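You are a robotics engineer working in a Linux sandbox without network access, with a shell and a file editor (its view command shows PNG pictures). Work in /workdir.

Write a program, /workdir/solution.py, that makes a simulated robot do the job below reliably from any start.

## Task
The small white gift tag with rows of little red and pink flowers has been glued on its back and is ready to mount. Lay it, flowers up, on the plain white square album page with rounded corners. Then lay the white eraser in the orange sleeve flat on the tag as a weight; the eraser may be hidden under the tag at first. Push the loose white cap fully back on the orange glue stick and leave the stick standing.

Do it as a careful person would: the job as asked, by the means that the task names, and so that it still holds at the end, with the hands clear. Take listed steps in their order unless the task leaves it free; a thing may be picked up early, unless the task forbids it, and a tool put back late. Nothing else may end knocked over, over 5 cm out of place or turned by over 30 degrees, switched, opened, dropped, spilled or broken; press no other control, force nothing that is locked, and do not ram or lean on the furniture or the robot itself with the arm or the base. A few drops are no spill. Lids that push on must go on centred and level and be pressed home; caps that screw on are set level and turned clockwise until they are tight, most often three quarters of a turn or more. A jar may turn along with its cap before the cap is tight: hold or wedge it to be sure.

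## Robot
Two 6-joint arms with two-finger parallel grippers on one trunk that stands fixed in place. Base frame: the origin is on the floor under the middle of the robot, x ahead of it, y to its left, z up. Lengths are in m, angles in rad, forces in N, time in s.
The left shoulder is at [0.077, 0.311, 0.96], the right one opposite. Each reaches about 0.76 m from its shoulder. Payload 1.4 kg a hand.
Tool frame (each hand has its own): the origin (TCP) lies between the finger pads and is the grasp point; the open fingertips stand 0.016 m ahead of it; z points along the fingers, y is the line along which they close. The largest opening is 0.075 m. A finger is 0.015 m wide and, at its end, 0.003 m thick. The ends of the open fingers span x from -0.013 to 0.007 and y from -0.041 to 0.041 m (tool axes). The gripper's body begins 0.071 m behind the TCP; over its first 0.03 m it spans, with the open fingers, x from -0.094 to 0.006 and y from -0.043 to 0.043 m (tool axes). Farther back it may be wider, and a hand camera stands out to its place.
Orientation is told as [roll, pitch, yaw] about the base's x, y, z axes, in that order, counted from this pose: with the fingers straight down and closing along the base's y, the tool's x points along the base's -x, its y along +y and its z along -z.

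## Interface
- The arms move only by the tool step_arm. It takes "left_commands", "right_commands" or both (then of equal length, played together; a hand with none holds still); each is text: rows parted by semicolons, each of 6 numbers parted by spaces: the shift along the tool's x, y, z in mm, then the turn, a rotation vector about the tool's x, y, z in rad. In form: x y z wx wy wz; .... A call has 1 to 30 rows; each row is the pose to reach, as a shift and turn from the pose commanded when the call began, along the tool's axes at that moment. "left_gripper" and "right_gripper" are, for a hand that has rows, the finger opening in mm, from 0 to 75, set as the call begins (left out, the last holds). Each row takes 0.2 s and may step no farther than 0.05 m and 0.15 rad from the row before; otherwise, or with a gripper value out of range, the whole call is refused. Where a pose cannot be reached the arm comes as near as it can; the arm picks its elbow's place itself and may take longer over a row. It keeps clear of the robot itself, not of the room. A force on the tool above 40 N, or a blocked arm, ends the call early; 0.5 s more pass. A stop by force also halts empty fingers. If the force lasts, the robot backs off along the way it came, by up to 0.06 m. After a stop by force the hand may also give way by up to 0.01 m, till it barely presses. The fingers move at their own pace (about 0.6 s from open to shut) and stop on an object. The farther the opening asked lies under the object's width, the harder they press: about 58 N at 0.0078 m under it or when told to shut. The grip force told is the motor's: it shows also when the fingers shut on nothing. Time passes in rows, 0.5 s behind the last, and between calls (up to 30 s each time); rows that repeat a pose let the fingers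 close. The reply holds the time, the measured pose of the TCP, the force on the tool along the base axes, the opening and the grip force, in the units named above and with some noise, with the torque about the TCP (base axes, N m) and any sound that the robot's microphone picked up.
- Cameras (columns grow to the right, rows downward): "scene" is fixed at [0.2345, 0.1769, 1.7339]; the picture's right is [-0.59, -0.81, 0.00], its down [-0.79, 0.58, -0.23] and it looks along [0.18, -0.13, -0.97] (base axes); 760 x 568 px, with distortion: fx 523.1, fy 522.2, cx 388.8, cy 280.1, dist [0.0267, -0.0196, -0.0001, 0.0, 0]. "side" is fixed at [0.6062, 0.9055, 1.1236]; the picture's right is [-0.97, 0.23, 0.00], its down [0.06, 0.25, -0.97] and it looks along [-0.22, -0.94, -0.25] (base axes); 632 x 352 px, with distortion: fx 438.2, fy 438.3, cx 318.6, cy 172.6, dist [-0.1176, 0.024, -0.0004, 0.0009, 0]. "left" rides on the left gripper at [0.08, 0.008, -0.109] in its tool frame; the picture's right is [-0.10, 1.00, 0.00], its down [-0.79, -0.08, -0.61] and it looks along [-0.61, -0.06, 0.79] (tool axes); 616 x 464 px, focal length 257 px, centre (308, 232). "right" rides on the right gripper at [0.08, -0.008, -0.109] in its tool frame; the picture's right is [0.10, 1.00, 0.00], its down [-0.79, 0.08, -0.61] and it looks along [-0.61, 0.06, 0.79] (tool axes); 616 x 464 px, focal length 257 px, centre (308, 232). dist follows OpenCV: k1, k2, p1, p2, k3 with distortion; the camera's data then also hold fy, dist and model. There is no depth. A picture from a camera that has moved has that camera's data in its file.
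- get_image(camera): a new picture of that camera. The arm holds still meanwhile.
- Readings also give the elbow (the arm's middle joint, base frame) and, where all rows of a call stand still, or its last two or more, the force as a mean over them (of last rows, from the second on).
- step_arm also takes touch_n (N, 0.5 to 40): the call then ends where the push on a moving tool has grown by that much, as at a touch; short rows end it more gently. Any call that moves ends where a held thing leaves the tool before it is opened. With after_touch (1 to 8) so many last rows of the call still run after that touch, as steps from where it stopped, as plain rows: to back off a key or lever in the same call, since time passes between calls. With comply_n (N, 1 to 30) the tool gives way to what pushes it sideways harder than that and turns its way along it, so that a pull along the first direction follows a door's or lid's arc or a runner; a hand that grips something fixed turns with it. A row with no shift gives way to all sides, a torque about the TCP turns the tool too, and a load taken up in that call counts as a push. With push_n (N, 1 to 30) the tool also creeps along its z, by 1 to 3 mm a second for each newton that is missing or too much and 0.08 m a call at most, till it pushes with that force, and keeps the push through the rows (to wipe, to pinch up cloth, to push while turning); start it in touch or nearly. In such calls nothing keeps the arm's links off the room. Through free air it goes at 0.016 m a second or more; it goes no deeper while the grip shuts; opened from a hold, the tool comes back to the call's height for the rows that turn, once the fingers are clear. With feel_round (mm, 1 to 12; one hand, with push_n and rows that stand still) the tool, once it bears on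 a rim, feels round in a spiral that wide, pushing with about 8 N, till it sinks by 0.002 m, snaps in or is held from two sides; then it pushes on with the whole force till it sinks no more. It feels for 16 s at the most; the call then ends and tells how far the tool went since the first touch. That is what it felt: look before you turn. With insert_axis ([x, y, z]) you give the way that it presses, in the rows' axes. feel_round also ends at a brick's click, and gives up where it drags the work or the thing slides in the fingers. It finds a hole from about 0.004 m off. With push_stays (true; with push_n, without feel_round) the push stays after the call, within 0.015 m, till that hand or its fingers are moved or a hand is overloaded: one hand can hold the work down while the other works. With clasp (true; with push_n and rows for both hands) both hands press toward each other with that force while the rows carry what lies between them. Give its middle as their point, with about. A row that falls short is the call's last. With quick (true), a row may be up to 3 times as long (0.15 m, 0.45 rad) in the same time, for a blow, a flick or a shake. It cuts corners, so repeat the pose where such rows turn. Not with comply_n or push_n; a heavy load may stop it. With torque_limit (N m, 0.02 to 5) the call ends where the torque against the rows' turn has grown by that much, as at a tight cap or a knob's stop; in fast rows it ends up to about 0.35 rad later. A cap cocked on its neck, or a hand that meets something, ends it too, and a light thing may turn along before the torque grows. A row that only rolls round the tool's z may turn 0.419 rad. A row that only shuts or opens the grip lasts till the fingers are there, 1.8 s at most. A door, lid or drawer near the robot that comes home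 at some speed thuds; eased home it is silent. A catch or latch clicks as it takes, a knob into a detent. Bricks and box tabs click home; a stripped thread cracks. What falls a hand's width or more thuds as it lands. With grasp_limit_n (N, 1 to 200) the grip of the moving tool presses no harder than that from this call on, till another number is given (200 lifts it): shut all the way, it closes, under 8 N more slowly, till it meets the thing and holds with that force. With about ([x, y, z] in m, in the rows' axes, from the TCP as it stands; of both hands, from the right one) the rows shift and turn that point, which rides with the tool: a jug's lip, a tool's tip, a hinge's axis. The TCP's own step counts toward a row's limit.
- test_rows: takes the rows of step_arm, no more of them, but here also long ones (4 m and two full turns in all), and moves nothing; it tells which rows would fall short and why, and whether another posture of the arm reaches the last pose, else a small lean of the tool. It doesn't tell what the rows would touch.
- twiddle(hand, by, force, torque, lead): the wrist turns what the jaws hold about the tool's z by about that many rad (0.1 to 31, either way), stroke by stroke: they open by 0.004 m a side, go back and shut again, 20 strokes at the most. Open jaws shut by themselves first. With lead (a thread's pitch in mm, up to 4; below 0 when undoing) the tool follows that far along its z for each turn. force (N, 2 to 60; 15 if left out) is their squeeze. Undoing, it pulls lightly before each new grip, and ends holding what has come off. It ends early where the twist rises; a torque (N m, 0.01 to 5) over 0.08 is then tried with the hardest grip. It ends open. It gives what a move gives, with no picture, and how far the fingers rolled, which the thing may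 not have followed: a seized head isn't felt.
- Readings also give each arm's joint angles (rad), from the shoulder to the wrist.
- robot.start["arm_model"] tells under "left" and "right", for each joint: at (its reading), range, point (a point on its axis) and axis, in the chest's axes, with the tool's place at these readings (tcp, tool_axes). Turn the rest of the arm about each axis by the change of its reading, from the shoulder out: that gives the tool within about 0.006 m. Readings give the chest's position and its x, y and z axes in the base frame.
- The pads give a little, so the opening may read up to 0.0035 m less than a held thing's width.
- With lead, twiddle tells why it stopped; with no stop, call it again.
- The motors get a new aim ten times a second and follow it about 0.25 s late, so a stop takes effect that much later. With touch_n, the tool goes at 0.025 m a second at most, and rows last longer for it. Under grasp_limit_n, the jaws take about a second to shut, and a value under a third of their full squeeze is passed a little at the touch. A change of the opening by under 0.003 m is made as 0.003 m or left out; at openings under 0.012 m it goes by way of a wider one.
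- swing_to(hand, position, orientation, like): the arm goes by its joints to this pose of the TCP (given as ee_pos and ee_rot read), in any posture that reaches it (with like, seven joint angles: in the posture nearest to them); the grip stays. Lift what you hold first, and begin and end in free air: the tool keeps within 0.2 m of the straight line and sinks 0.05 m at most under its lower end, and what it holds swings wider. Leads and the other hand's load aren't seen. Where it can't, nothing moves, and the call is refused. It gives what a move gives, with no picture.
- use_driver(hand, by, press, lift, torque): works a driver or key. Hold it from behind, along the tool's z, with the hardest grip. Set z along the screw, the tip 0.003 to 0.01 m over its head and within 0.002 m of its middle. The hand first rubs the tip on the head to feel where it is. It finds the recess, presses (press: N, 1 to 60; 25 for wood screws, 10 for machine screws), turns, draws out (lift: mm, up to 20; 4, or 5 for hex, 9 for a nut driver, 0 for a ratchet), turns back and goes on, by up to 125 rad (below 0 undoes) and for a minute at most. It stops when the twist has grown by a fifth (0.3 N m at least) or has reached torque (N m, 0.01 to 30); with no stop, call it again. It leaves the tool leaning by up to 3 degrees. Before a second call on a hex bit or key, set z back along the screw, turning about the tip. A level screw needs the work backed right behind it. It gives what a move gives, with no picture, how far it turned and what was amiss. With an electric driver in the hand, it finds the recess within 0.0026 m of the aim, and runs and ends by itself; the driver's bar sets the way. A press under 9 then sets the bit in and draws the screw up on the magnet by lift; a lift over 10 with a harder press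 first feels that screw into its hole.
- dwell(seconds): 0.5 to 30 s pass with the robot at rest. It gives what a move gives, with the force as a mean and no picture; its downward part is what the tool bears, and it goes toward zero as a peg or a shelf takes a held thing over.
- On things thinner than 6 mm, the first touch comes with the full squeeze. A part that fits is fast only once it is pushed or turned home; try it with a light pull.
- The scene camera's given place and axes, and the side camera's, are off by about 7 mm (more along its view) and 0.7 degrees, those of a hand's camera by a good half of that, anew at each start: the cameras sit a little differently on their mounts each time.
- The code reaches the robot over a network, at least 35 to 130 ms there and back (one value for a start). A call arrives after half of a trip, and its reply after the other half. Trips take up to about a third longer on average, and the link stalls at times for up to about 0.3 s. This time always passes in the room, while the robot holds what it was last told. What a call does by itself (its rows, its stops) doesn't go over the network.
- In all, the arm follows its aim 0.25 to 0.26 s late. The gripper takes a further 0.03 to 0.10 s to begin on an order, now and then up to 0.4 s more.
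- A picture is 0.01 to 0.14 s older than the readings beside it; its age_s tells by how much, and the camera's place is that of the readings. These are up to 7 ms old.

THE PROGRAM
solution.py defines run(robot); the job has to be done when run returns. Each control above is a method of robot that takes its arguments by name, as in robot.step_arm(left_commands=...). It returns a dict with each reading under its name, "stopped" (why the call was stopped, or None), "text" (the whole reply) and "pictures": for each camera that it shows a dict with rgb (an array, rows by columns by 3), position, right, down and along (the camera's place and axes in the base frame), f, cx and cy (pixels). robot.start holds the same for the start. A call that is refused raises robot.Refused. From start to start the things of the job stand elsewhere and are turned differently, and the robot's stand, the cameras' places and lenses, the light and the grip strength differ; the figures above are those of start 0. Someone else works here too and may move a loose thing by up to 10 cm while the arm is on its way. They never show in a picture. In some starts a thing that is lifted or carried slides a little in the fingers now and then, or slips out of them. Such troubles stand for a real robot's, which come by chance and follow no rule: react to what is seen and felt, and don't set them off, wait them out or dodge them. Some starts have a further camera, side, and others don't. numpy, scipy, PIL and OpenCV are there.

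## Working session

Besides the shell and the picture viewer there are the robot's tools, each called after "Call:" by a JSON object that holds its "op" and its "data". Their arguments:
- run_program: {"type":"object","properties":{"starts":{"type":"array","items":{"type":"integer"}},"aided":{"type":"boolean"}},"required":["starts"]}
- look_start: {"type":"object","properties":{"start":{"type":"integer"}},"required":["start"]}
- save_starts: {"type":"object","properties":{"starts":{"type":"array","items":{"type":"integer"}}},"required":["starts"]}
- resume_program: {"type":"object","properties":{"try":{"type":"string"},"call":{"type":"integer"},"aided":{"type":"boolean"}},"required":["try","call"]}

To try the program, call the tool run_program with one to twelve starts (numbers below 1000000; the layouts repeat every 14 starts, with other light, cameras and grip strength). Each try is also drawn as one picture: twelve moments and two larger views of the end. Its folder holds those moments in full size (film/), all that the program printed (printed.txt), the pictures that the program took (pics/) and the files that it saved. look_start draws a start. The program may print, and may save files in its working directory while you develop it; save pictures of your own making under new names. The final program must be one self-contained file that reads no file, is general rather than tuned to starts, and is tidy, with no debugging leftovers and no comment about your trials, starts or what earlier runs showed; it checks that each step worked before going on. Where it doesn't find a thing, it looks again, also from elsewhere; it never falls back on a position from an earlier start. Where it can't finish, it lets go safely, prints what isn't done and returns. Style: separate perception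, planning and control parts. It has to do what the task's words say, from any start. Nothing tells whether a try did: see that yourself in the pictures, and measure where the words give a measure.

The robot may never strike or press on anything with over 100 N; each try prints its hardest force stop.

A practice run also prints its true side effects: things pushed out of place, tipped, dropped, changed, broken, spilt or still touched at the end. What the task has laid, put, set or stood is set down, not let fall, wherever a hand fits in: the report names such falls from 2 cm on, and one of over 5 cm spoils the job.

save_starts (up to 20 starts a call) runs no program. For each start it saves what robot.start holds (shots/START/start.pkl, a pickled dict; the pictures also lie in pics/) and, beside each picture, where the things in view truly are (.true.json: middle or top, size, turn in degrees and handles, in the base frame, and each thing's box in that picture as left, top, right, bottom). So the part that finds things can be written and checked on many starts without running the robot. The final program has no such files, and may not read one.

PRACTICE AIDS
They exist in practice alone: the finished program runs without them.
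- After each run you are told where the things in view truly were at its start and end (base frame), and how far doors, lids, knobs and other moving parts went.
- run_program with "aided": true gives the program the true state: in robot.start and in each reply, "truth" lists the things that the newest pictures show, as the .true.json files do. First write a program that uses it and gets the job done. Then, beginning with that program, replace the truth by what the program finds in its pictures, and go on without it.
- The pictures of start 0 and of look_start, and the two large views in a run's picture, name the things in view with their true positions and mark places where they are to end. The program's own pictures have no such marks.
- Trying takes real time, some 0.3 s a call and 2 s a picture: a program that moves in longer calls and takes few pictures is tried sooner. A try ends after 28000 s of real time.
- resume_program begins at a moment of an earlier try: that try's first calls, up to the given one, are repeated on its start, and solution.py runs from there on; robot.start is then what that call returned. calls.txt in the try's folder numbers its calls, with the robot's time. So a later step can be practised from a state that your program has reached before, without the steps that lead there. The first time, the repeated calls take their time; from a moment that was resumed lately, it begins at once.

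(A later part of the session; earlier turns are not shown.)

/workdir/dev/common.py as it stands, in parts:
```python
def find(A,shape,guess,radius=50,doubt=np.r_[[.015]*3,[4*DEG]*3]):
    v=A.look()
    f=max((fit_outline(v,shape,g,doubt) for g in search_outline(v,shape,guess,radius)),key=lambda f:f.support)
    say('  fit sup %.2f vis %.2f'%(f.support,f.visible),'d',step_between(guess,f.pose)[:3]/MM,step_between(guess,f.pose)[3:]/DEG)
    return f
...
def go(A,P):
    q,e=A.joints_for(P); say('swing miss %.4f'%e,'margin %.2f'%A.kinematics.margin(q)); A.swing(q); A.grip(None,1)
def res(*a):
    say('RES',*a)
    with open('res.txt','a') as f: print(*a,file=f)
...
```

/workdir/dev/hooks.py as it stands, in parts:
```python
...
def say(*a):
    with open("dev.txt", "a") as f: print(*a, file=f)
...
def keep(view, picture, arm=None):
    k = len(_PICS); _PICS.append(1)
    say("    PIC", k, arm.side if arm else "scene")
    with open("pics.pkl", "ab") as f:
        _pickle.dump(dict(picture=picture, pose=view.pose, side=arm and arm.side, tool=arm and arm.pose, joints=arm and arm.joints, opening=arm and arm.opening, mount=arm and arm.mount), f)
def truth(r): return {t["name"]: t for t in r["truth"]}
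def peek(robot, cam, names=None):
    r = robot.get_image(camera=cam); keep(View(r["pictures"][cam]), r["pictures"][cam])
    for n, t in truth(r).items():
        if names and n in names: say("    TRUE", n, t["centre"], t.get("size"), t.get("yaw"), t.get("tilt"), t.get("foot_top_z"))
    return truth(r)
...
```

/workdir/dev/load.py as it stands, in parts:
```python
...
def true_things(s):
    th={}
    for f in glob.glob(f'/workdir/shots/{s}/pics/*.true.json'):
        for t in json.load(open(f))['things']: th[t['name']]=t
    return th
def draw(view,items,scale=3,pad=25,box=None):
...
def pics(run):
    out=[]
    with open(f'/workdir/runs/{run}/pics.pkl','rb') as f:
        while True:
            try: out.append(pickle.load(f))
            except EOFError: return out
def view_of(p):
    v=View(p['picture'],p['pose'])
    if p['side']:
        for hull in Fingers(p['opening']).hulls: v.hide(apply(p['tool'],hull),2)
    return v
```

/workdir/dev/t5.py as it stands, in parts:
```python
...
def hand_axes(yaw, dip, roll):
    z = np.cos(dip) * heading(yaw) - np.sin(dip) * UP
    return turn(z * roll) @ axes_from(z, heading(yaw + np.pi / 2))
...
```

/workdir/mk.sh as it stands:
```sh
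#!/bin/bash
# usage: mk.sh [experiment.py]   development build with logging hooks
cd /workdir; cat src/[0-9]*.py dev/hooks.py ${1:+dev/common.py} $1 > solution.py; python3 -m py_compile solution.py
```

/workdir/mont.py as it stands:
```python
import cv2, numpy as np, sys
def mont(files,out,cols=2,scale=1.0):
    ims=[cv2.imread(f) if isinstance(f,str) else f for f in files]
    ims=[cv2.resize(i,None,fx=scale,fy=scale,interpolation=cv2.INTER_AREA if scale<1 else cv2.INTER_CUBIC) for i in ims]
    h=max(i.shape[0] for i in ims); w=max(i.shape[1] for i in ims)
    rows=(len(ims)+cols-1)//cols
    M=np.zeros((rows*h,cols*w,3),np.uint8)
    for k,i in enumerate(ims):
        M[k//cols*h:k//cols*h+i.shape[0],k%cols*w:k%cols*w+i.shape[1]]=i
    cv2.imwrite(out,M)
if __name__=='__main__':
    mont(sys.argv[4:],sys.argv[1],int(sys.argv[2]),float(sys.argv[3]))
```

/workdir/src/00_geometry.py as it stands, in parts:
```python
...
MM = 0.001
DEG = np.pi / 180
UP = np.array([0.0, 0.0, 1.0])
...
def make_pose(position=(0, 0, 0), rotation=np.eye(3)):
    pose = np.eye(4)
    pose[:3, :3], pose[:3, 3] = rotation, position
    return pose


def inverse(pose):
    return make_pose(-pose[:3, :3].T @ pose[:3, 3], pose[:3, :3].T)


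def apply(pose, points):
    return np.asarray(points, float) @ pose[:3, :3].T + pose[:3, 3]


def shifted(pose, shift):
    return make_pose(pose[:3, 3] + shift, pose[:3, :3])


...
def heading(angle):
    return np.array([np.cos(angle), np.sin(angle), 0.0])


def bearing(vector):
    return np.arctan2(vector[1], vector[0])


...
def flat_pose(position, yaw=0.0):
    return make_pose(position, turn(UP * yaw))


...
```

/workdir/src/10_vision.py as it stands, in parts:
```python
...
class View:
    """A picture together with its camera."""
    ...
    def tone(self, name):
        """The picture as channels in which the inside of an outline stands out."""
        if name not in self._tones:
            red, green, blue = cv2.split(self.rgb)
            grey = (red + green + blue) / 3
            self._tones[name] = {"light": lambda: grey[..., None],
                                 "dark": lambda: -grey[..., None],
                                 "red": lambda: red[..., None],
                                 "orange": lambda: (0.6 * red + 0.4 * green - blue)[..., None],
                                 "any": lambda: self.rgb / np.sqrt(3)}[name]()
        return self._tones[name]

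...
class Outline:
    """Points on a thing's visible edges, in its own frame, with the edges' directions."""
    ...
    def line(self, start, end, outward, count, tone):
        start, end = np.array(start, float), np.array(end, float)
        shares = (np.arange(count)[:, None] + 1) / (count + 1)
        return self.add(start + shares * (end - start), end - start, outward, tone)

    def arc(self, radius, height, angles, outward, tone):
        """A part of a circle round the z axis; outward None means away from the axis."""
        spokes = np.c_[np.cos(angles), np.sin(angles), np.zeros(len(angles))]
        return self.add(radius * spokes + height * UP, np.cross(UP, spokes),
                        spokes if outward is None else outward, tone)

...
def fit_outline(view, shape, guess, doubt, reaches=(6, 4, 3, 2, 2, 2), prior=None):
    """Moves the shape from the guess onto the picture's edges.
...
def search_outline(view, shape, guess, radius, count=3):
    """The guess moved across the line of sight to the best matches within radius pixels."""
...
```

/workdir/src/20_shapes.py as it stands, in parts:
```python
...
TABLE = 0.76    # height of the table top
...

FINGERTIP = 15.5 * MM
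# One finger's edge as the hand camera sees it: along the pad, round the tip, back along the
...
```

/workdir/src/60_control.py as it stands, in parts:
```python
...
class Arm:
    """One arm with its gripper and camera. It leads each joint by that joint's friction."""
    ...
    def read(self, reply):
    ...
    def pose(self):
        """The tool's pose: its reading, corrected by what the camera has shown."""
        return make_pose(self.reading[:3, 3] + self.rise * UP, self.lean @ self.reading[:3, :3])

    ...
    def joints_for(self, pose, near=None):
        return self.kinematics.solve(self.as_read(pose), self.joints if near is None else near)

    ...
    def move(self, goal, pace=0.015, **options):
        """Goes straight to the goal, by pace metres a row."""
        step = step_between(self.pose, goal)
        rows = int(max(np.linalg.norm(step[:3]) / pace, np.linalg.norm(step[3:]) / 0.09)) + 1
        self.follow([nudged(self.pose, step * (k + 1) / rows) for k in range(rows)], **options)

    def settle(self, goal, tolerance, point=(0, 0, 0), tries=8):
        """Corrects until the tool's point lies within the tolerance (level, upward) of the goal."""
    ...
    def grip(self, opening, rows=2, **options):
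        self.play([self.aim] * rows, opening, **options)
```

```bash
cd /workdir && cat > dev/e12.py <<'E'
def run(robot):
    # resumed at call 30 of 013: lift straight up so that the edge leaves the tip at a greater height
    N=['floral tag','album page']
    def st(tag):
        t=peek(robot,'scene',N); f=t.get('floral tag'); p=t.get('album page')
        res(tag,'tag',f and (f['centre'],f['tilt'],f['foot_top_z']),'page',p and (p['centre'],p['foot_top_z']))
    st('start')
    for k in range(5):
        r=robot.step_arm(left_commands="0 3 -4 0 0 0"); res(r['left_ee_pos']); st(k)
    p=robot.get_image(camera='left')['pictures']['left']; keep(View(p),p)
E
./mk.sh dev/e12.py
```

```text
(no output)
```

Call:
{"op": "resume_program", "data": {"try": "013_start0", "call": 30, "aided": true}}

```text
start 0: the program ran to its end; ended at 33 s after 12 calls; force stops 0; side effects: none; picture: runs/016_start0/film.png
truly, at the start (base frame, m): floral tag middle [0.549, 0.26, 0.772], turned -90.0 degrees; album page middle [0.501, -0.004, 0.76], turned -84.0 degrees; eraser middle [0.55, 0.26, 0.766], turned -90.0 degrees; glue stick middle [0.564, -0.086, 0.803], turned 30.0 degrees; glue stick cap middle [0.49, -0.15, 0.777], turned -90.0 degrees; glue core middle [0.564, -0.086, 0.823], slid to -0.0 (shut 0.0, open 0.012); glue stick knob middle [0.564, -0.086, 0.764], turned to -0.0 degrees (shut 0.0, open 720.0)
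truly, at the end (base frame, m): floral tag middle [0.505, -0.004, 0.76], turned -85.0 degrees; album page middle [0.498, -0.001, 0.761], turned -83.0 degrees; eraser middle [0.55, 0.26, 0.766], turned -90.0 degrees; glue stick middle [0.564, -0.086, 0.803], turned 30.0 degrees; glue stick knob middle [0.564, -0.086, 0.764], turned to -0.0 degrees (shut 0.0, open 720.0); glue core middle [0.564, -0.086, 0.823], slid to -0.0 (shut 0.0, open 0.012); glue stick cap middle [0.49, -0.15, 0.777], turned -90.0 degrees; pear card middle [0.825, -0.118, 0.776], turned 23.0 degrees; bone folder middle [0.836, -0.061, 0.765], turned -174.0 degrees; sewing clip middle [0.817, 0.152, 0.765], turned 4.0 degrees; clip jaw middle [0.819, 0.152, 0.768], turned to 2.0 degrees (shut 0.0, open 32.0); glue bottle middle [0.851, 0.114, 0.782], turned 146.0 degrees; offcut card middle [0.829, -0.171, 0.76], turned 19.0 degrees; booklet cover middle [0.864, 0.142, 0.764], turned to -0.0 degrees (shut 0.0, open 178.0); booklet middle [0.864, 0.143, 0.763], turned -78.0 degrees; cutting mat middle [0.9, 0.1, 0.761], turned -90.0 degrees
truly, parts that move: glue core slides from 0 (shut) to 12 (open) mm: -0 at the start, -0 to -0 on the way, -0 at the end; glue stick knob turns from 0 (shut) to 720 (open) degrees: -0 at the start, -0 to -0 on the way, -0 at the end; clip jaw turns from 0 (shut) to 32 (open) degrees: 2 at the start, 2 to 2 on the way, 2 at the end; tag end turns from 0 (shut) to 80 (open) degrees: 0 at the start, 0 to 0 on the way, 0 at the end; tin lid turns from 0 (shut) to 115 (open) degrees: -0 at the start, -0 to -0 on the way, -0 at the end; booklet cover turns from 0 (shut) to 178 (open) degrees: -0 at the start, -0 to -0 on the way, -0 at the end
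```

```bash
cd /workdir && ls runs | tail -2; cat runs/016*/res.txt
```

```text
015_start7
016_start0
start tag ([0.507, -0.005, 0.763], 6, [0.76, 0.766]) page ([0.501, -0.003, 0.76], [0.76, 0.76])
[0.4619, -0.0129, 0.7846]
0 tag ([0.507, -0.005, 0.76], 1, [0.76, 0.761]) page ([0.501, -0.003, 0.761], [0.76, 0.761])
[0.4594, -0.0112, 0.7849]
1 tag ([0.505, -0.004, 0.76], 1, [0.76, 0.761]) page ([0.498, -0.001, 0.761], [0.76, 0.761])
[0.4563, -0.0106, 0.7867]
2 tag ([0.505, -0.004, 0.76], 0, [0.76, 0.76]) page ([0.498, -0.001, 0.761], [0.76, 0.761])
[0.4548, -0.0107, 0.7915]
3 tag ([0.505, -0.004, 0.76], 0, [0.76, 0.76]) page ([0.498, -0.001, 0.761], [0.76, 0.761])
[0.4527, -0.0108, 0.796]
4 tag ([0.505, -0.004, 0.76], 0, [0.76, 0.76]) page ([0.498, -0.001, 0.761], [0.76, 0.761])
```

```bash
cd /workdir && cat > dev/e12.py <<'E'
def run(robot):
    N=['floral tag','album page']
    def st(tag):
        t=peek(robot,'scene',N); f=t.get('floral tag'); p=t.get('album page')
        res(tag,'tag',f and (f['centre'],f['tilt'],f['foot_top_z']),'page',p and (p['centre'],p['foot_top_z']))
    st('start')
    for k in range(6):
        r=robot.step_arm(left_commands="0 0 -3 0 0 0",left_gripper=14); res(r['left_ee_pos']); st(k)
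    p=robot.get_image(camera='left')['pictures']['left']; keep(View(p),p)
E
./mk.sh dev/e12.py
```

```text
(no output)
```

Call:
{"op": "resume_program", "data": {"try": "013_start0", "call": 27, "aided": true}}

```text
start 0: the program ran to its end; ended at 33 s after 14 calls; force stops 0; side effects: none; picture: runs/017_start0/film.png
truly, at the start (base frame, m): floral tag middle [0.549, 0.26, 0.772], turned -90.0 degrees; album page middle [0.501, -0.004, 0.76], turned -84.0 degrees; eraser middle [0.55, 0.26, 0.766], turned -90.0 degrees; glue stick middle [0.564, -0.086, 0.803], turned 30.0 degrees; glue stick cap middle [0.49, -0.15, 0.777], turned -90.0 degrees; glue core middle [0.564, -0.086, 0.823], slid to -0.0 (shut 0.0, open 0.012); glue stick knob middle [0.564, -0.086, 0.764], turned to -0.0 degrees (shut 0.0, open 720.0)
truly, at the end (base frame, m): floral tag middle [0.506, -0.005, 0.761], turned -86.0 degrees; album page middle [0.499, -0.003, 0.76], turned -84.0 degrees; eraser middle [0.55, 0.26, 0.766], turned -90.0 degrees; glue stick middle [0.564, -0.086, 0.803], turned 30.0 degrees; glue stick knob middle [0.564, -0.086, 0.764], turned to -0.0 degrees (shut 0.0, open 720.0); glue core middle [0.564, -0.086, 0.823], slid to -0.0 (shut 0.0, open 0.012); glue stick cap middle [0.49, -0.15, 0.777], turned -90.0 degrees; pear card middle [0.825, -0.118, 0.776], turned 23.0 degrees; bone folder middle [0.836, -0.061, 0.765], turned -174.0 degrees; sewing clip middle [0.817, 0.152, 0.765], turned 4.0 degrees; clip jaw middle [0.819, 0.152, 0.768], turned to 2.0 degrees (shut 0.0, open 32.0); glue bottle middle [0.851, 0.114, 0.782], turned 146.0 degrees; offcut card middle [0.829, -0.171, 0.76], turned 19.0 degrees; booklet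 cover middle [0.864, 0.142, 0.764], turned to -0.0 degrees (shut 0.0, open 178.0); booklet middle [0.864, 0.143, 0.763], turned -78.0 degrees
truly, parts that move: glue core slides from 0 (shut) to 12 (open) mm: -0 at the start, -0 to -0 on the way, -0 at the end; glue stick knob turns from 0 (shut) to 720 (open) degrees: -0 at the start, -0 to -0 on the way, -0 at the end; clip jaw turns from 0 (shut) to 32 (open) degrees: 2 at the start, 2 to 2 on the way, 2 at the end; tag end turns from 0 (shut) to 80 (open) degrees: 0 at the start, 0 to 0 on the way, 0 at the end; tin lid turns from 0 (shut) to 115 (open) degrees: -0 at the start, -0 to -0 on the way, -0 at the end; booklet cover turns from 0 (shut) to 178 (open) degrees: -0 at the start, -0 to -0 on the way, -0 at the end
```

```bash
cd /workdir && cat runs/017*/res.txt
```

```text
start tag ([0.508, -0.006, 0.766], 12, [0.76, 0.771]) page ([0.501, -0.003, 0.76], [0.76, 0.76])
[0.4639, -0.0124, 0.7873]
0 tag ([0.507, -0.005, 0.764], 8, [0.76, 0.767]) page ([0.501, -0.003, 0.76], [0.76, 0.76])
[0.4616, -0.0132, 0.7862]
1 tag ([0.508, -0.005, 0.761], 0, [0.76, 0.761]) page ([0.501, -0.003, 0.76], [0.76, 0.76])
[0.4588, -0.0127, 0.7846]
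2 tag ([0.507, -0.005, 0.761], 0, [0.76, 0.761]) page ([0.501, -0.003, 0.76], [0.76, 0.76])
[0.4561, -0.0128, 0.7845]
3 tag ([0.506, -0.005, 0.761], 0, [0.76, 0.761]) page ([0.499, -0.003, 0.76], [0.76, 0.76])
[0.4528, -0.0127, 0.7848]
4 tag ([0.506, -0.005, 0.761], 0, [0.76, 0.761]) page ([0.499, -0.003, 0.76], [0.76, 0.76])
[0.4508, -0.0122, 0.7861]
5 tag ([0.506, -0.005, 0.761], 0, [0.76, 0.761]) page ([0.499, -0.003, 0.76], [0.76, 0.76])
```

```bash
cd /workdir && cat > dev/t6.py <<'E'
from load import *
P=pics('013_start0'); Q=pics('012_start3'); ims=[]
for p,c in ((P[18],(300,120)),(P[19],(300,160)),(P[20],(295,135)),(P[21],(295,152)),(Q[9],(262,180)),(Q[7],(290,180))):
    im=p['picture']['rgb'][...,::-1][c[1]-50:c[1]+50,c[0]-65:c[0]+65].copy(); ims.append(im)
mont(ims,'v/a.png',3,3.5)
E
python3 dev/t6.py
```

```text
(no output)
```

View /workdir/v/a.png

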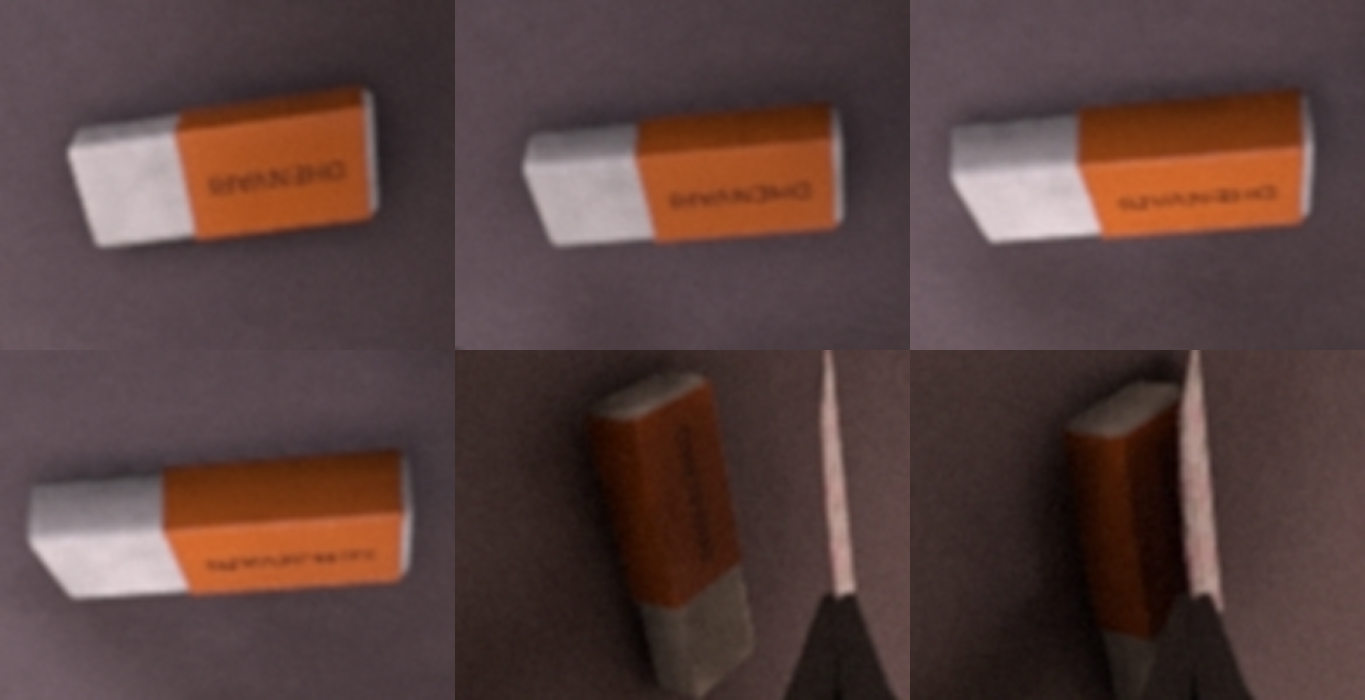

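```bash
cd /workdir && python3 - <<'E'
import cv2,glob,sys
sys.path.insert(0,'.')
from mont import mont
fs=sorted(glob.glob('runs/004_start2/pics/0*_right.png'))[1:]
mont(fs,'v/a.png',3,.72)
E
```

```text
(no output)
```

View /workdir/v/a.png

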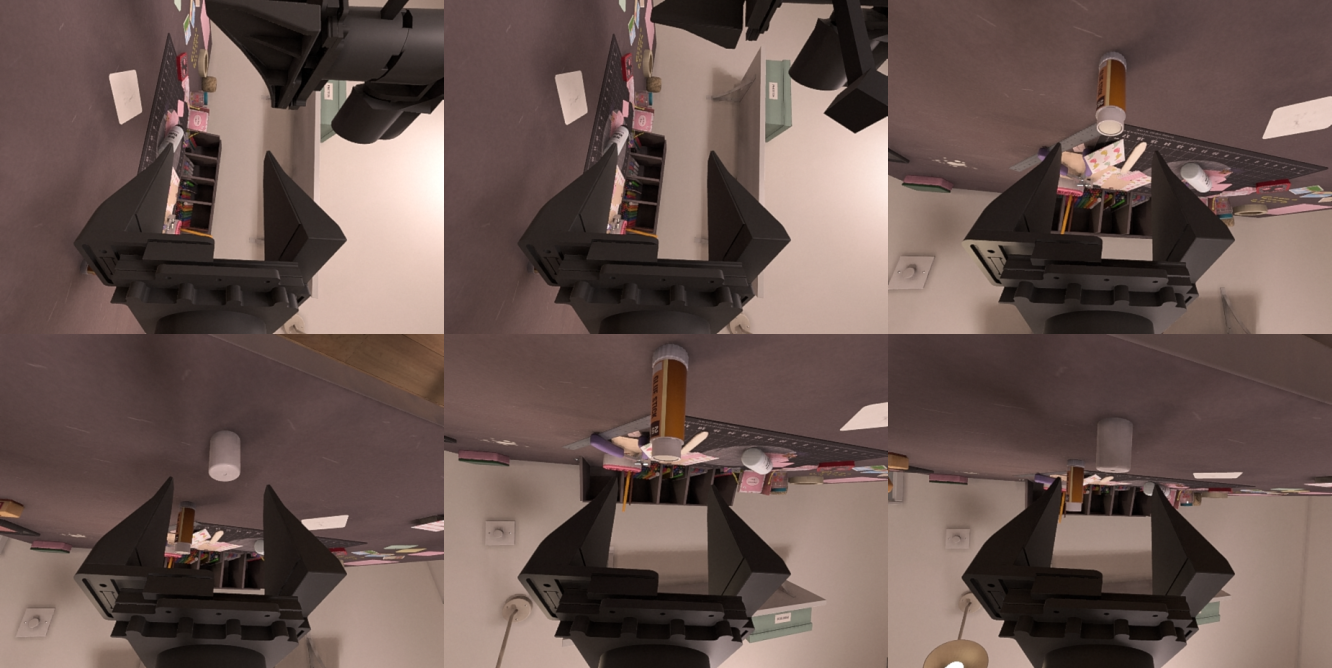

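```bash
cd /workdir && python3 - <<'E'
import cv2,glob,sys
sys.path.insert(0,'.')
from mont import mont
fs=sorted(glob.glob('runs/004_start2/pics/0*_right.png'))[1:]
ims=[cv2.imread(fs[k])[v-95:v+95,u-45:u+45][::-1,::-1].copy() for k,u,v in ((2,310,130),(4,312,100),(3,312,165),(5,312,155))]
mont(ims,'v/a.png',4,4)
E
```

```text
(no output)
```

View /workdir/v/a.png

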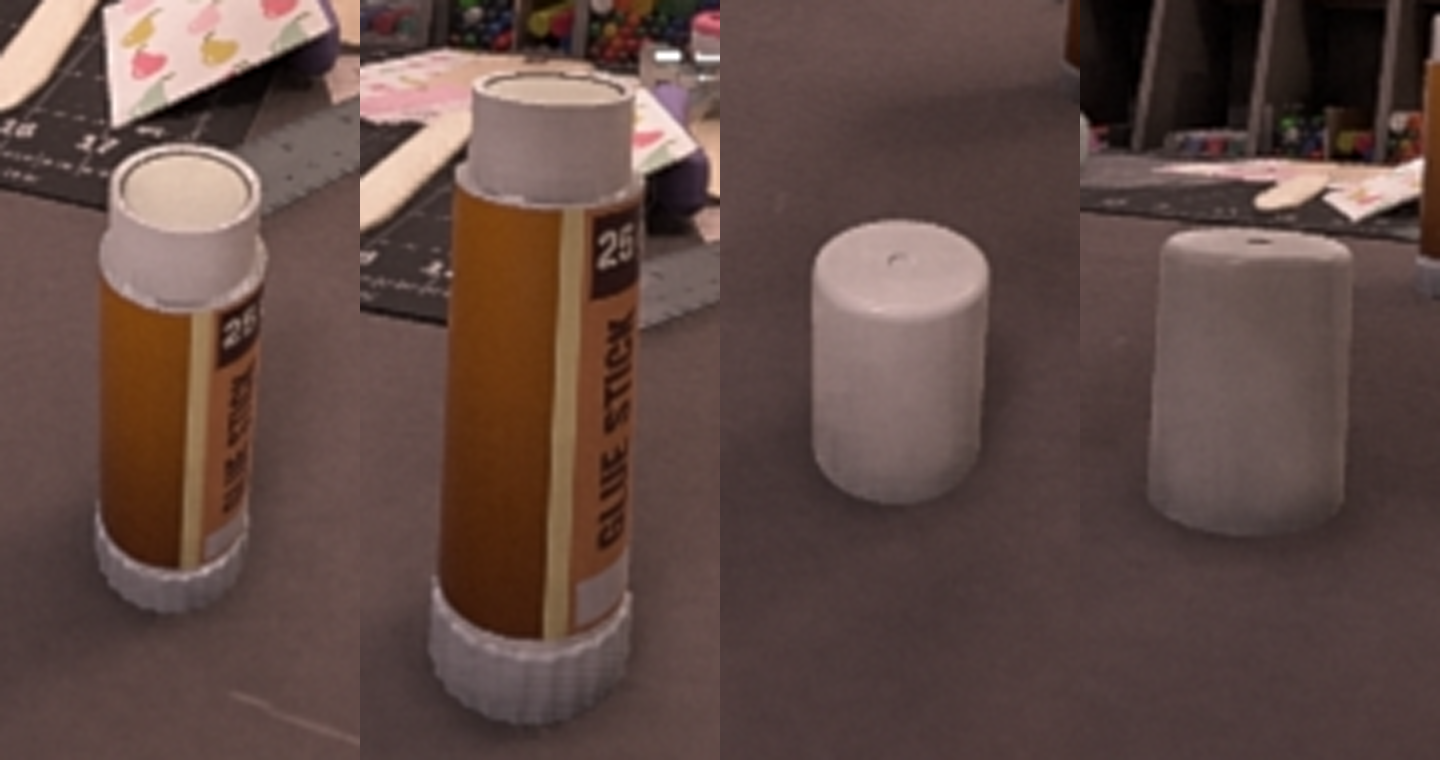

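```bash
cd /workdir && python3 - <<'E'
s=open('src/20_shapes.py').read()
s=s.replace('''FINGERTIP = 15.5 * MM''','''
class Blocks:
    """Boxes in a row along x, each (from, to, tone), that stand on their origin's plane."""

    def __init__(self, width, height, blocks):
        self.width, self.height, self.blocks = width * MM, height * MM, blocks

    def outline(self, eye):
        outline, axes = Outline(), np.eye(3)
        for start, end, tone in self.blocks:
            middle = np.array([(start + end) / 2 * MM, 0, self.height / 2])
            half = np.array([(end - start) * MM, self.width, self.height]) / 2
            faces = [(k, side * axes[k]) for k in range(3) for side in (1, -1)]
            facing = [normal @ (eye - middle) > half[k] for k, normal in faces]
            for (i, front), (j, back) in product(compress(faces, facing),
                                                 compress(faces, np.logical_not(facing))):
                if i != j and (tone == "orange" or back[0] < 1):
                    centre, along = middle + (front + back) * half, np.cross(front, back) * half
                    count = max(2, round(np.linalg.norm(along) / (1.3 * MM)))
                    outline.line(centre - along, centre + along, front + back, count, tone)
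        return outline


# The eraser's x axis points from its bare end to its sleeve.
SLEEVE = Blocks(22, 12, [(-9, 29, "orange")])
ERASER = Blocks(22, 12, [(-9, 29, "orange"), (-31, -9, "light")])


class Turned:
    """A round thing that stands on its origin; measures in mm.

    walls hold (radius, from, to, tone); rims hold (radius, height, near side?, outward, tone).
    """

    def __init__(self, walls, rims):
        self.walls, self.rims = walls, rims

    def outline(self, eye):
        outline, toward, distance = Outline(), bearing(eye), np.hypot(*eye[:2]) / MM
        for radius, low, high, tone in self.walls:
            graze = np.arccos(min(radius / distance, 0.95))
            for spoke in (heading(toward - graze), heading(toward + graze)):
                outline.line((radius * spoke + low * UP) * MM, (radius * spoke + high * UP) * MM,
                             spoke, round((high - low) / 2), tone)
        for radius, height, near, outward, tone in self.rims:
            angles = toward + (0 if near else np.pi) + np.linspace(-1.15, 1.15, 15)
            outline.arc(radius * MM, height * MM, angles, outward * UP, tone)
        return outline


CAP = Turned([(13, 1, 31, "light")], [(13, 0, True, -1, "light"), (12.4, 33.4, False, 1, "light")])
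STICK = Turned([(13.2, 0, 9, "light"), (13, 11, 60, "any"), (11.25, 65, 75, "any")],
               [(13.2, 0, True, -1, "light"), (13, 9, True, -1, "not blue"),
                (13, 62, True, 1, "not blue"), (11.25, 76, True, -1, "light"),
                (11.25, 76, False, 1, "any")])

FINGERTIP = 15.5 * MM''')
open('src/20_shapes.py','w').write(s)
s=open('src/10_vision.py').read()
s=s.replace('''                                 "red": lambda: red[..., None],
''','''                                 "red": lambda: red[..., None],
                                 "not blue": lambda: -blue[..., None],
''')
open('src/10_vision.py','w').write(s)
s=open('src/00_geometry.py').read()
s=s.replace('import cv2\n','from itertools import compress, product\n\nimport cv2\n')
open('src/00_geometry.py','w').write(s)
E
cat > dev/e13.py <<'E'
ROUND=np.r_[[.015]*3,4*DEG,4*DEG,1e-3]
def run(robot):
    T=truth(robot.start); foot=lambda n:flat_pose([*T[n]['centre'][:2],TABLE])
    cap,stick=foot('glue stick cap'),foot('glue stick')
    R=Arm(robot,'right'); L=Arm(robot,'left'); K=R.kinematics
    b=bearing(stick[:3,3]-K.base)
    for dip,dy,z in ((70,0,.15),(60,0,.12),(60,.5,.11),(60,-.5,.11),(75,0,.105),(50,0,.11),(85,0,.11)):
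        P=make_pose(stick[:3,3]+z*UP,hand_axes(b+dy,dip*DEG,0))
        if R.joints_for(P)[1]<1e-3: go(R,P); say('VIEW stick'); find(R,STICK,stick,50,ROUND)
    b=bearing(cap[:3,3]-K.base)
    R.move(shifted(R.pose,.04*UP))
    for dip,dy,z in ((80,0,.13),(90,0,.08),(75,.5,.06),(60,0,.06),(75,0,.05)):
        go(R,make_pose(cap[:3,3]+z*UP,hand_axes(b+dy,dip*DEG,0))); say('VIEW cap'); f=find(R,CAP,cap,50,ROUND)
    cap=f.pose
    R.settle(make_pose(cap[:3,3]+.031*UP,R.pose[:3,:3]),(1*MM,2*MM)); say('VIEW cap'); find(R,CAP,cap,10,ROUND)
    R.grip(0,6,grasp_limit_n=15); say('VIEW held'); f=find(R,CAP,cap,10,ROUND); held=inverse(R.pose)@f.pose
    R.move(shifted(R.pose,.1*UP),hold=1);say('VIEW held'); f=find(R,CAP,R.pose@held,10,ROUND)
    peek(robot,'scene',['glue stick cap'])
E
./mk.sh dev/e13.py
```

```text
(no output)
```

Call:
{"op": "run_program", "data": {"starts": [1,3,10], "aided": true}}

```text
start 1: the program ran to its end; ended at 37 s after 46 calls; force stops 0; side effects: glue stick/cap is still touched; picture: runs/018_start1/film.png
truly, at the start (base frame, m): floral tag middle [0.499, 0.26, 0.772], turned -90.0 degrees; album page middle [0.464, -0.014, 0.76], turned -2.0 degrees; eraser middle [0.5, 0.26, 0.766], turned -90.0 degrees; glue stick middle [0.477, -0.237, 0.803], turned -41.0 degrees; glue stick cap middle [0.44, -0.15, 0.777], turned -90.0 degrees; glue core middle [0.477, -0.237, 0.823], slid to -0.0 (shut 0.0, open 0.012); glue stick knob middle [0.477, -0.237, 0.764], turned to -0.0 degrees (shut 0.0, open 720.0)
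truly, at the end (base frame, m): floral tag middle [0.499, 0.26, 0.772], turned -90.0 degrees; album page middle [0.464, -0.014, 0.76], turned -2.0 degrees; eraser middle [0.5, 0.26, 0.766], turned -90.0 degrees; glue stick middle [0.477, -0.237, 0.803], turned -41.0 degrees; glue stick cap middle [0.439, -0.15, 0.878], turned -90.0 degrees; glue core middle [0.477, -0.237, 0.823], slid to -0.0 (shut 0.0, open 0.012); glue stick knob middle [0.477, -0.237, 0.764], turned to -0.0 degrees (shut 0.0, open 720.0); pear card middle [0.775, -0.118, 0.776], turned 23.0 degrees; offcut card middle [0.779, -0.171, 0.76], turned 19.0 degrees; bone folder middle [0.786, -0.061, 0.765], turned -174.0 degrees; ruler middle [0.816, -0.221, 0.762], turned -33.0 degrees; rubber stamp middle [0.7, -0.46, 0.792], turned -80.0 degrees; punch pliers middle [0.863, -0.147, 0.775], turned 22.0 degrees; pliers handle middle [0.866, -0.191, 0.774], turned to -0.0 degrees (shut 0.0, open 8.0); glue bottle middle [0.801, 0.114, 0.782], turned 146.0 degrees; luggage tag middle [0.869, -0.171, 0.763], turned -179.0 degrees
truly, parts that move: glue core slides from 0 (shut) to 12 (open) mm: -0 at the start, -0 to -0 on the way, -0 at the end; glue stick knob turns from 0 (shut) to 720 (open) degrees: -0 at the start, -0 to -0 on the way, -0 at the end; pliers handle turns from 0 (shut) to 8 (open) degrees: -0 at the start, -0 to -0 on the way, -0 at the end

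start 3: the program ran to its end; ended at 35 s after 44 calls; force stops 0; side effects: glue stick/cap is still touched; picture: runs/018_start3/film.png
truly, at the start (base frame, m): floral tag middle [0.499, 0.26, 0.772], turned -90.0 degrees; album page middle [0.531, 0.076, 0.76], turned 136.0 degrees; eraser middle [0.5, 0.26, 0.766], turned -90.0 degrees; glue stick middle [0.544, -0.124, 0.803], turned -104.0 degrees; glue stick cap middle [0.44, -0.15, 0.777], turned -90.0 degrees; glue core middle [0.544, -0.124, 0.823], slid to -0.0 (shut 0.0, open 0.012); glue stick knob middle [0.544, -0.124, 0.764], turned to -0.0 degrees (shut 0.0, open 720.0)
truly, at the end (base frame, m): floral tag middle [0.499, 0.26, 0.772], turned -90.0 degrees; album page middle [0.531, 0.076, 0.76], turned 136.0 degrees; eraser middle [0.5, 0.26, 0.766], turned -90.0 degrees; glue stick middle [0.544, -0.124, 0.803], turned -104.0 degrees; glue stick cap middle [0.44, -0.152, 0.878], turned -88.0 degrees; glue core middle [0.544, -0.124, 0.823], slid to -0.0 (shut 0.0, open 0.012); glue stick knob middle [0.544, -0.124, 0.764], turned to -0.0 degrees (shut 0.0, open 720.0); pear card middle [0.775, -0.118, 0.776], turned 23.0 degrees; offcut card middle [0.779, -0.171, 0.76], turned 19.0 degrees; bone folder middle [0.786, -0.061, 0.765], turned -174.0 degrees; ruler middle [0.816, -0.221, 0.762], turned -33.0 degrees; rubber stamp middle [0.7, -0.46, 0.792], turned -80.0 degrees; punch pliers middle [0.863, -0.147, 0.775], turned 22.0 degrees; pliers handle middle [0.866, -0.191, 0.774], turned to -0.0 degrees (shut 0.0, open 8.0); glue bottle middle [0.801, 0.114, 0.782], turned 146.0 degrees; luggage tag middle [0.869, -0.171, 0.763], turned -179.0 degrees
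truly, parts that move: glue core slides from 0 (shut) to 12 (open) mm: -0 at the start, -0 to -0 on the way, -0 at the end; glue stick knob turns from 0 (shut) to 720 (open) degrees: -0 at the start, -0 to -0 on the way, -0 at the end; pliers handle turns from 0 (shut) to 8 (open) degrees: -0 at the start, -0 to -0 on the way, -0 at the end

start 10: the program ran to its end; ended at 34 s after 44 calls; force stops 0; side effects: glue stick/cap is still touched; picture: runs/018_start10/film.png
truly, at the start (base frame, m): floral tag middle [0.499, 0.21, 0.772], turned -90.0 degrees; album page middle [0.482, -0.049, 0.76], turned 90.0 degrees; eraser middle [0.5, 0.21, 0.766], turned -90.0 degrees; glue stick middle [0.491, -0.258, 0.803], turned -103.0 degrees; glue core middle [0.491, -0.258, 0.823], slid to -0.0 (shut 0.0, open 0.012); glue stick cap middle [0.44, -0.2, 0.777], turned -90.0 degrees; glue stick knob middle [0.491, -0.258, 0.764], turned to -0.0 degrees (shut 0.0, open 720.0)
truly, at the end (base frame, m): floral tag middle [0.499, 0.21, 0.772], turned -90.0 degrees; album page middle [0.482, -0.049, 0.76], turned 90.0 degrees; eraser middle [0.5, 0.21, 0.766], turned -90.0 degrees; glue stick middle [0.491, -0.258, 0.803], turned -103.0 degrees; glue stick cap middle [0.441, -0.2, 0.877], turned -90.0 degrees; glue core middle [0.491, -0.258, 0.823], slid to -0.0 (shut 0.0, open 0.012); glue stick knob middle [0.491, -0.258, 0.764], turned to -0.0 degrees (shut 0.0, open 720.0); pear card middle [0.775, -0.168, 0.776], turned 23.0 degrees; offcut card middle [0.779, -0.221, 0.76], turned 19.0 degrees; bone folder middle [0.786, -0.111, 0.765], turned -174.0 degrees; ruler middle [0.816, -0.271, 0.762], turned -33.0 degrees; rubber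 stamp middle [0.7, -0.51, 0.792], turned -80.0 degrees; punch pliers middle [0.863, -0.197, 0.775], turned 22.0 degrees; pliers handle middle [0.866, -0.241, 0.774], turned to -0.0 degrees (shut 0.0, open 8.0); glue bottle middle [0.801, 0.064, 0.782], turned 146.0 degrees; luggage tag middle [0.869, -0.221, 0.763], turned -179.0 degrees
truly, parts that move: glue core slides from 0 (shut) to 12 (open) mm: -0 at the start, -0 to -0 on the way, -0 at the end; glue stick knob turns from 0 (shut) to 720 (open) degrees: -0 at the start, -0 to -0 on the way, -0 at the end; pliers handle turns from 0 (shut) to 8 (open) degrees: -0 at the start, -0 to -0 on the way, -0 at the end
```

```bash
cd /workdir && grep -h -E "fit|TRUE|TEXT" runs/018_start1/dev.txt runs/018_start3/dev.txt; tail -12 runs/018_start10/dev.txt
```

```text
  fit sup 0.78 vis 1.00 d [-1.75  2.13 -2.69] [0.1 1.  0. ]
  fit sup 0.73 vis 1.00 d [ 5.37  5.08 -5.59] [ 1.62 -1.25  0.  ]
  fit sup 0.72 vis 1.00 d [-3.32  1.79 -3.55] [0.56 2.1  0.  ]
  fit sup 0.76 vis 1.00 d [ 8.72  0.31 -5.23] [ 0.03 -2.12  0.  ]
  fit sup 0.70 vis 1.00 d [-0.6   0.62 -3.2 ] [ 0.38  1.43 -0.  ]
  fit sup 0.71 vis 1.00 d [ 1.19  3.23 -4.82] [ 1.11  2.63 -0.  ]
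  fit sup 0.82 vis 1.00 d [-1.58 -1.42 -0.12] [-0.44  0.56 -0.  ]
  fit sup 1.00 vis 1.00 d [-2.75 -1.82 -1.12] [-0.32  1.63  0.  ]
  fit sup 1.00 vis 1.00 d [-2.75 -1.79 -0.32] [-0.73  1.41  0.  ]
  fit sup 0.98 vis 1.00 d [-2.84 -0.35 -0.71] [1.06 0.77 0.  ]
  fit sup 0.97 vis 1.00 d [-0.33  1.72 -2.83] [ 1.65  0.29 -0.  ]
  fit sup 1.00 vis 1.00 d [-1.22  0.04 -1.28] [ 0.94 -0.19 -0.  ]
  fit sup 0.98 vis 1.00 d [ 1.11  0.08 -0.56] [-0.11  0.57  0.  ]
  fit sup 0.90 vis 0.68 d [0.36 1.05 0.71] [ 1.5  -2.36 -0.  ]
  fit sup 0.90 vis 0.67 d [-0.5  -0.31  0.76] [ 0.13 -1.06 -0.01]
    TRUE glue stick cap [0.439, -0.15, 0.878] [0.026, 0.026, 0.034] -90.0 0 [0.861, 0.895]
  fit sup 0.76 vis 1.00 d [ 7.84 -0.07  1.13] [ 0.2  -3.32 -0.  ]
  fit sup 0.81 vis 1.00 d [5.28 0.3  1.21] [-0.63 -0.62  0.  ]
  fit sup 0.82 vis 1.00 d [5.02 1.28 0.39] [-0.64 -0.66  0.  ]
  fit sup 0.81 vis 1.00 d [3.38 0.17 1.57] [-1.1  -0.95  0.  ]
  fit sup 0.86 vis 1.00 d [ 4.37 -0.11  0.25] [-0.56 -0.98  0.  ]
  fit sup 0.70 vis 1.00 d [5.14 0.17 2.09] [-0.65 -0.37 -0.  ]
  fit sup 1.00 vis 1.00 d [ 2.78  1.06 -0.57] [-0.57 -0.51 -0.  ]
  fit sup 1.00 vis 1.00 d [0.6  1.44 0.24] [-0.25 -1.03 -0.  ]
  fit sup 0.97 vis 1.00 d [1.7  2.43 0.87] [ 1.17 -1.74  0.  ]
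  fit sup 1.00 vis 1.00 d [2.59 1.77 0.64] [ 0.02 -2.42 -0.  ]
  fit sup 1.00 vis 1.00 d [1.95 1.62 0.23] [ 0.03 -1.93 -0.  ]
  fit sup 0.98 vis 1.00 d [-0.26  0.89  0.39] [-0.3   0.21 -0.  ]
  fit sup 0.95 vis 0.65 d [ 0.99 -1.36  1.37] [ 1.06 -2.44 -0.  ]
  fit sup 0.82 vis 0.67 d [-1.75 -0.41  0.42] [-1.26  4.26  0.  ]
    TRUE glue stick cap [0.44, -0.152, 0.878] [0.026, 0.026, 0.034] -88.0 2 [0.861, 0.895]
    PIC 12 right
  fit sup 0.95 vis 1.00 d [ 0.51  0.37 -0.18] [ 0.04 -0.   -0.  ]
    r t 31.5 p [ 438.7 -199.8  786. ] lag [-2.4  0.1 -3.6] F [-0.9 -0.8  0.5] w 24.5 g 15.1  
VIEW held
    PIC 13 right
  fit sup 0.91 vis 0.53 d [ 0.55 -0.22  0.44] [-0.01 -1.47  0.  ]
    r t 33.8 p [ 439.2 -200.5  887. ] lag [1.6 1.2 6.2] F [ 1.   0.1 -2.3] w 24.5 g 14.8  
VIEW held
    PIC 14 right
  fit sup 0.91 vis 0.53 d [-0.41 -0.42  0.31] [-1.86  0.57 -0.  ]
    PIC 15 scene
    TRUE glue stick cap [0.441, -0.2, 0.877] [0.026, 0.026, 0.034] -90.0 0 [0.86, 0.894]
```

```bash
cd /workdir && cat > dev/t7.py <<'E'
from load import *
ROUND=np.r_[[.015]*3,4*DEG,4*DEG,1e-3]
ims=[];D={'stick':[],'cap':[],'held':[]}
for s in (1,3,10):
    T=true_things(s); P=pics(f'018_start{s}'); kinds=[l.split()[1] for l in open(f'runs/018_start{s}/dev.txt') if l.startswith('VIEW')]
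    last=None
    for k,(p,kind) in enumerate(zip(P,kinds)):
        v=view_of(p); n,shape=('glue stick',STICK) if kind=='stick' else ('glue stick cap',CAP)
        g=flat_pose([*T[n]['centre'][:2],TABLE])
        if kind=='held': g=p['tool']@last
        f=max((fit_outline(v,shape,h,ROUND) for h in search_outline(v,shape,g,50 if kind!='held' else 8)),key=lambda f:f.support)
        last=inverse(p['tool'])@f.pose
        D[kind].append((v,f))
        if (kind=='stick' and k in(1,4)) or (kind=='held' and k==len(kinds)-1) or k==len(kinds)-3: ims.append(draw(v,[(shape,f.pose)],3,10)[::-1,::-1])
mont(ims,'v/a.png',6)
pickle.dump({k:[(v.rgb,f.pose) for v,f in x] for k,x in D.items()},open('/dev/null','wb'))
for kind,shape in (('stick',STICK),('cap',CAP),('held',CAP)):
    M=[]
    for v,f in D[kind]:
        o=f.outline; d=np.linalg.norm(apply(f.pose,o.points)-v.pose[:3,3],axis=1)
        M.append(np.where(f.trust>.3,f.misses*d/257*1000,np.nan))
    M=np.array(M); i=0
    for w in shape.walls:
        n=2*round((w[2]-w[1])/2); x=M[:,i:i+n]; i+=n; print(kind,w,'%.2f +- %.2f valid %.2f'%(np.nanmedian(x),np.nanmedian(abs(x-np.nanmedian(x))),np.isfinite(x).mean()))
    for w in shape.rims:
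        x=M[:,i:i+15]; i+=15; print(kind,w,np.nanmedian(x,0)[::2],'valid %.2f'%np.isfinite(x).mean())
E
python3 dev/t7.py 2>/dev/null
```

```text
stick (13.2, 0, 9, 'light') 0.71 +- 0.35 valid 0.97
stick (13, 11, 60, 'any') -0.09 +- 0.14 valid 0.99
stick (11.25, 65, 75, 'any') 0.28 +- 0.25 valid 0.99
stick (13.2, 0, True, -1, 'light') [ 0.48  0.51  0.39  0.39  0.27 -0.09 -0.36 -0.1 ] valid 0.97
stick (13, 9, True, -1, 'not blue') [-0.17 -0.11 -0.22 -0.02  0.02 -0.1  -0.14 -0.43] valid 0.92
stick (13, 62, True, 1, 'not blue') [0.03 0.1  0.22 0.22 0.25 0.26 0.28 0.18] valid 1.00
stick (11.25, 76, True, -1, 'light') [0.74 0.41 0.36 0.31 0.5  0.5  0.51 0.55] valid 0.97
stick (11.25, 76, False, 1, 'any') [0.11 0.03 0.01 0.02 0.04 0.04 0.03 0.06] valid 1.00
cap (13, 1, 31, 'light') 0.05 +- 0.08 valid 1.00
cap (13, 0, True, -1, 'light') [ 0.09  0.07 -0.01 -0.02 -0.07 -0.07 -0.04  0.06] valid 0.96
cap (12.4, 33.4, False, 1, 'light') [ 0.03 -0.01 -0.05 -0.05 -0.04 -0.01  0.    0.07] valid 1.00
held (13, 1, 31, 'light') 0.05 +- 0.07 valid 0.38
held (13, 0, True, -1, 'light') [ 0.14  0.05 -0.01 -0.08 -0.03 -0.02 -0.04  0.05] valid 0.98
held (12.4, 33.4, False, 1, 'light') [-0.02 -0.03 -0.03 -0.03  0.01  0.31   nan   nan] valid 0.46
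```

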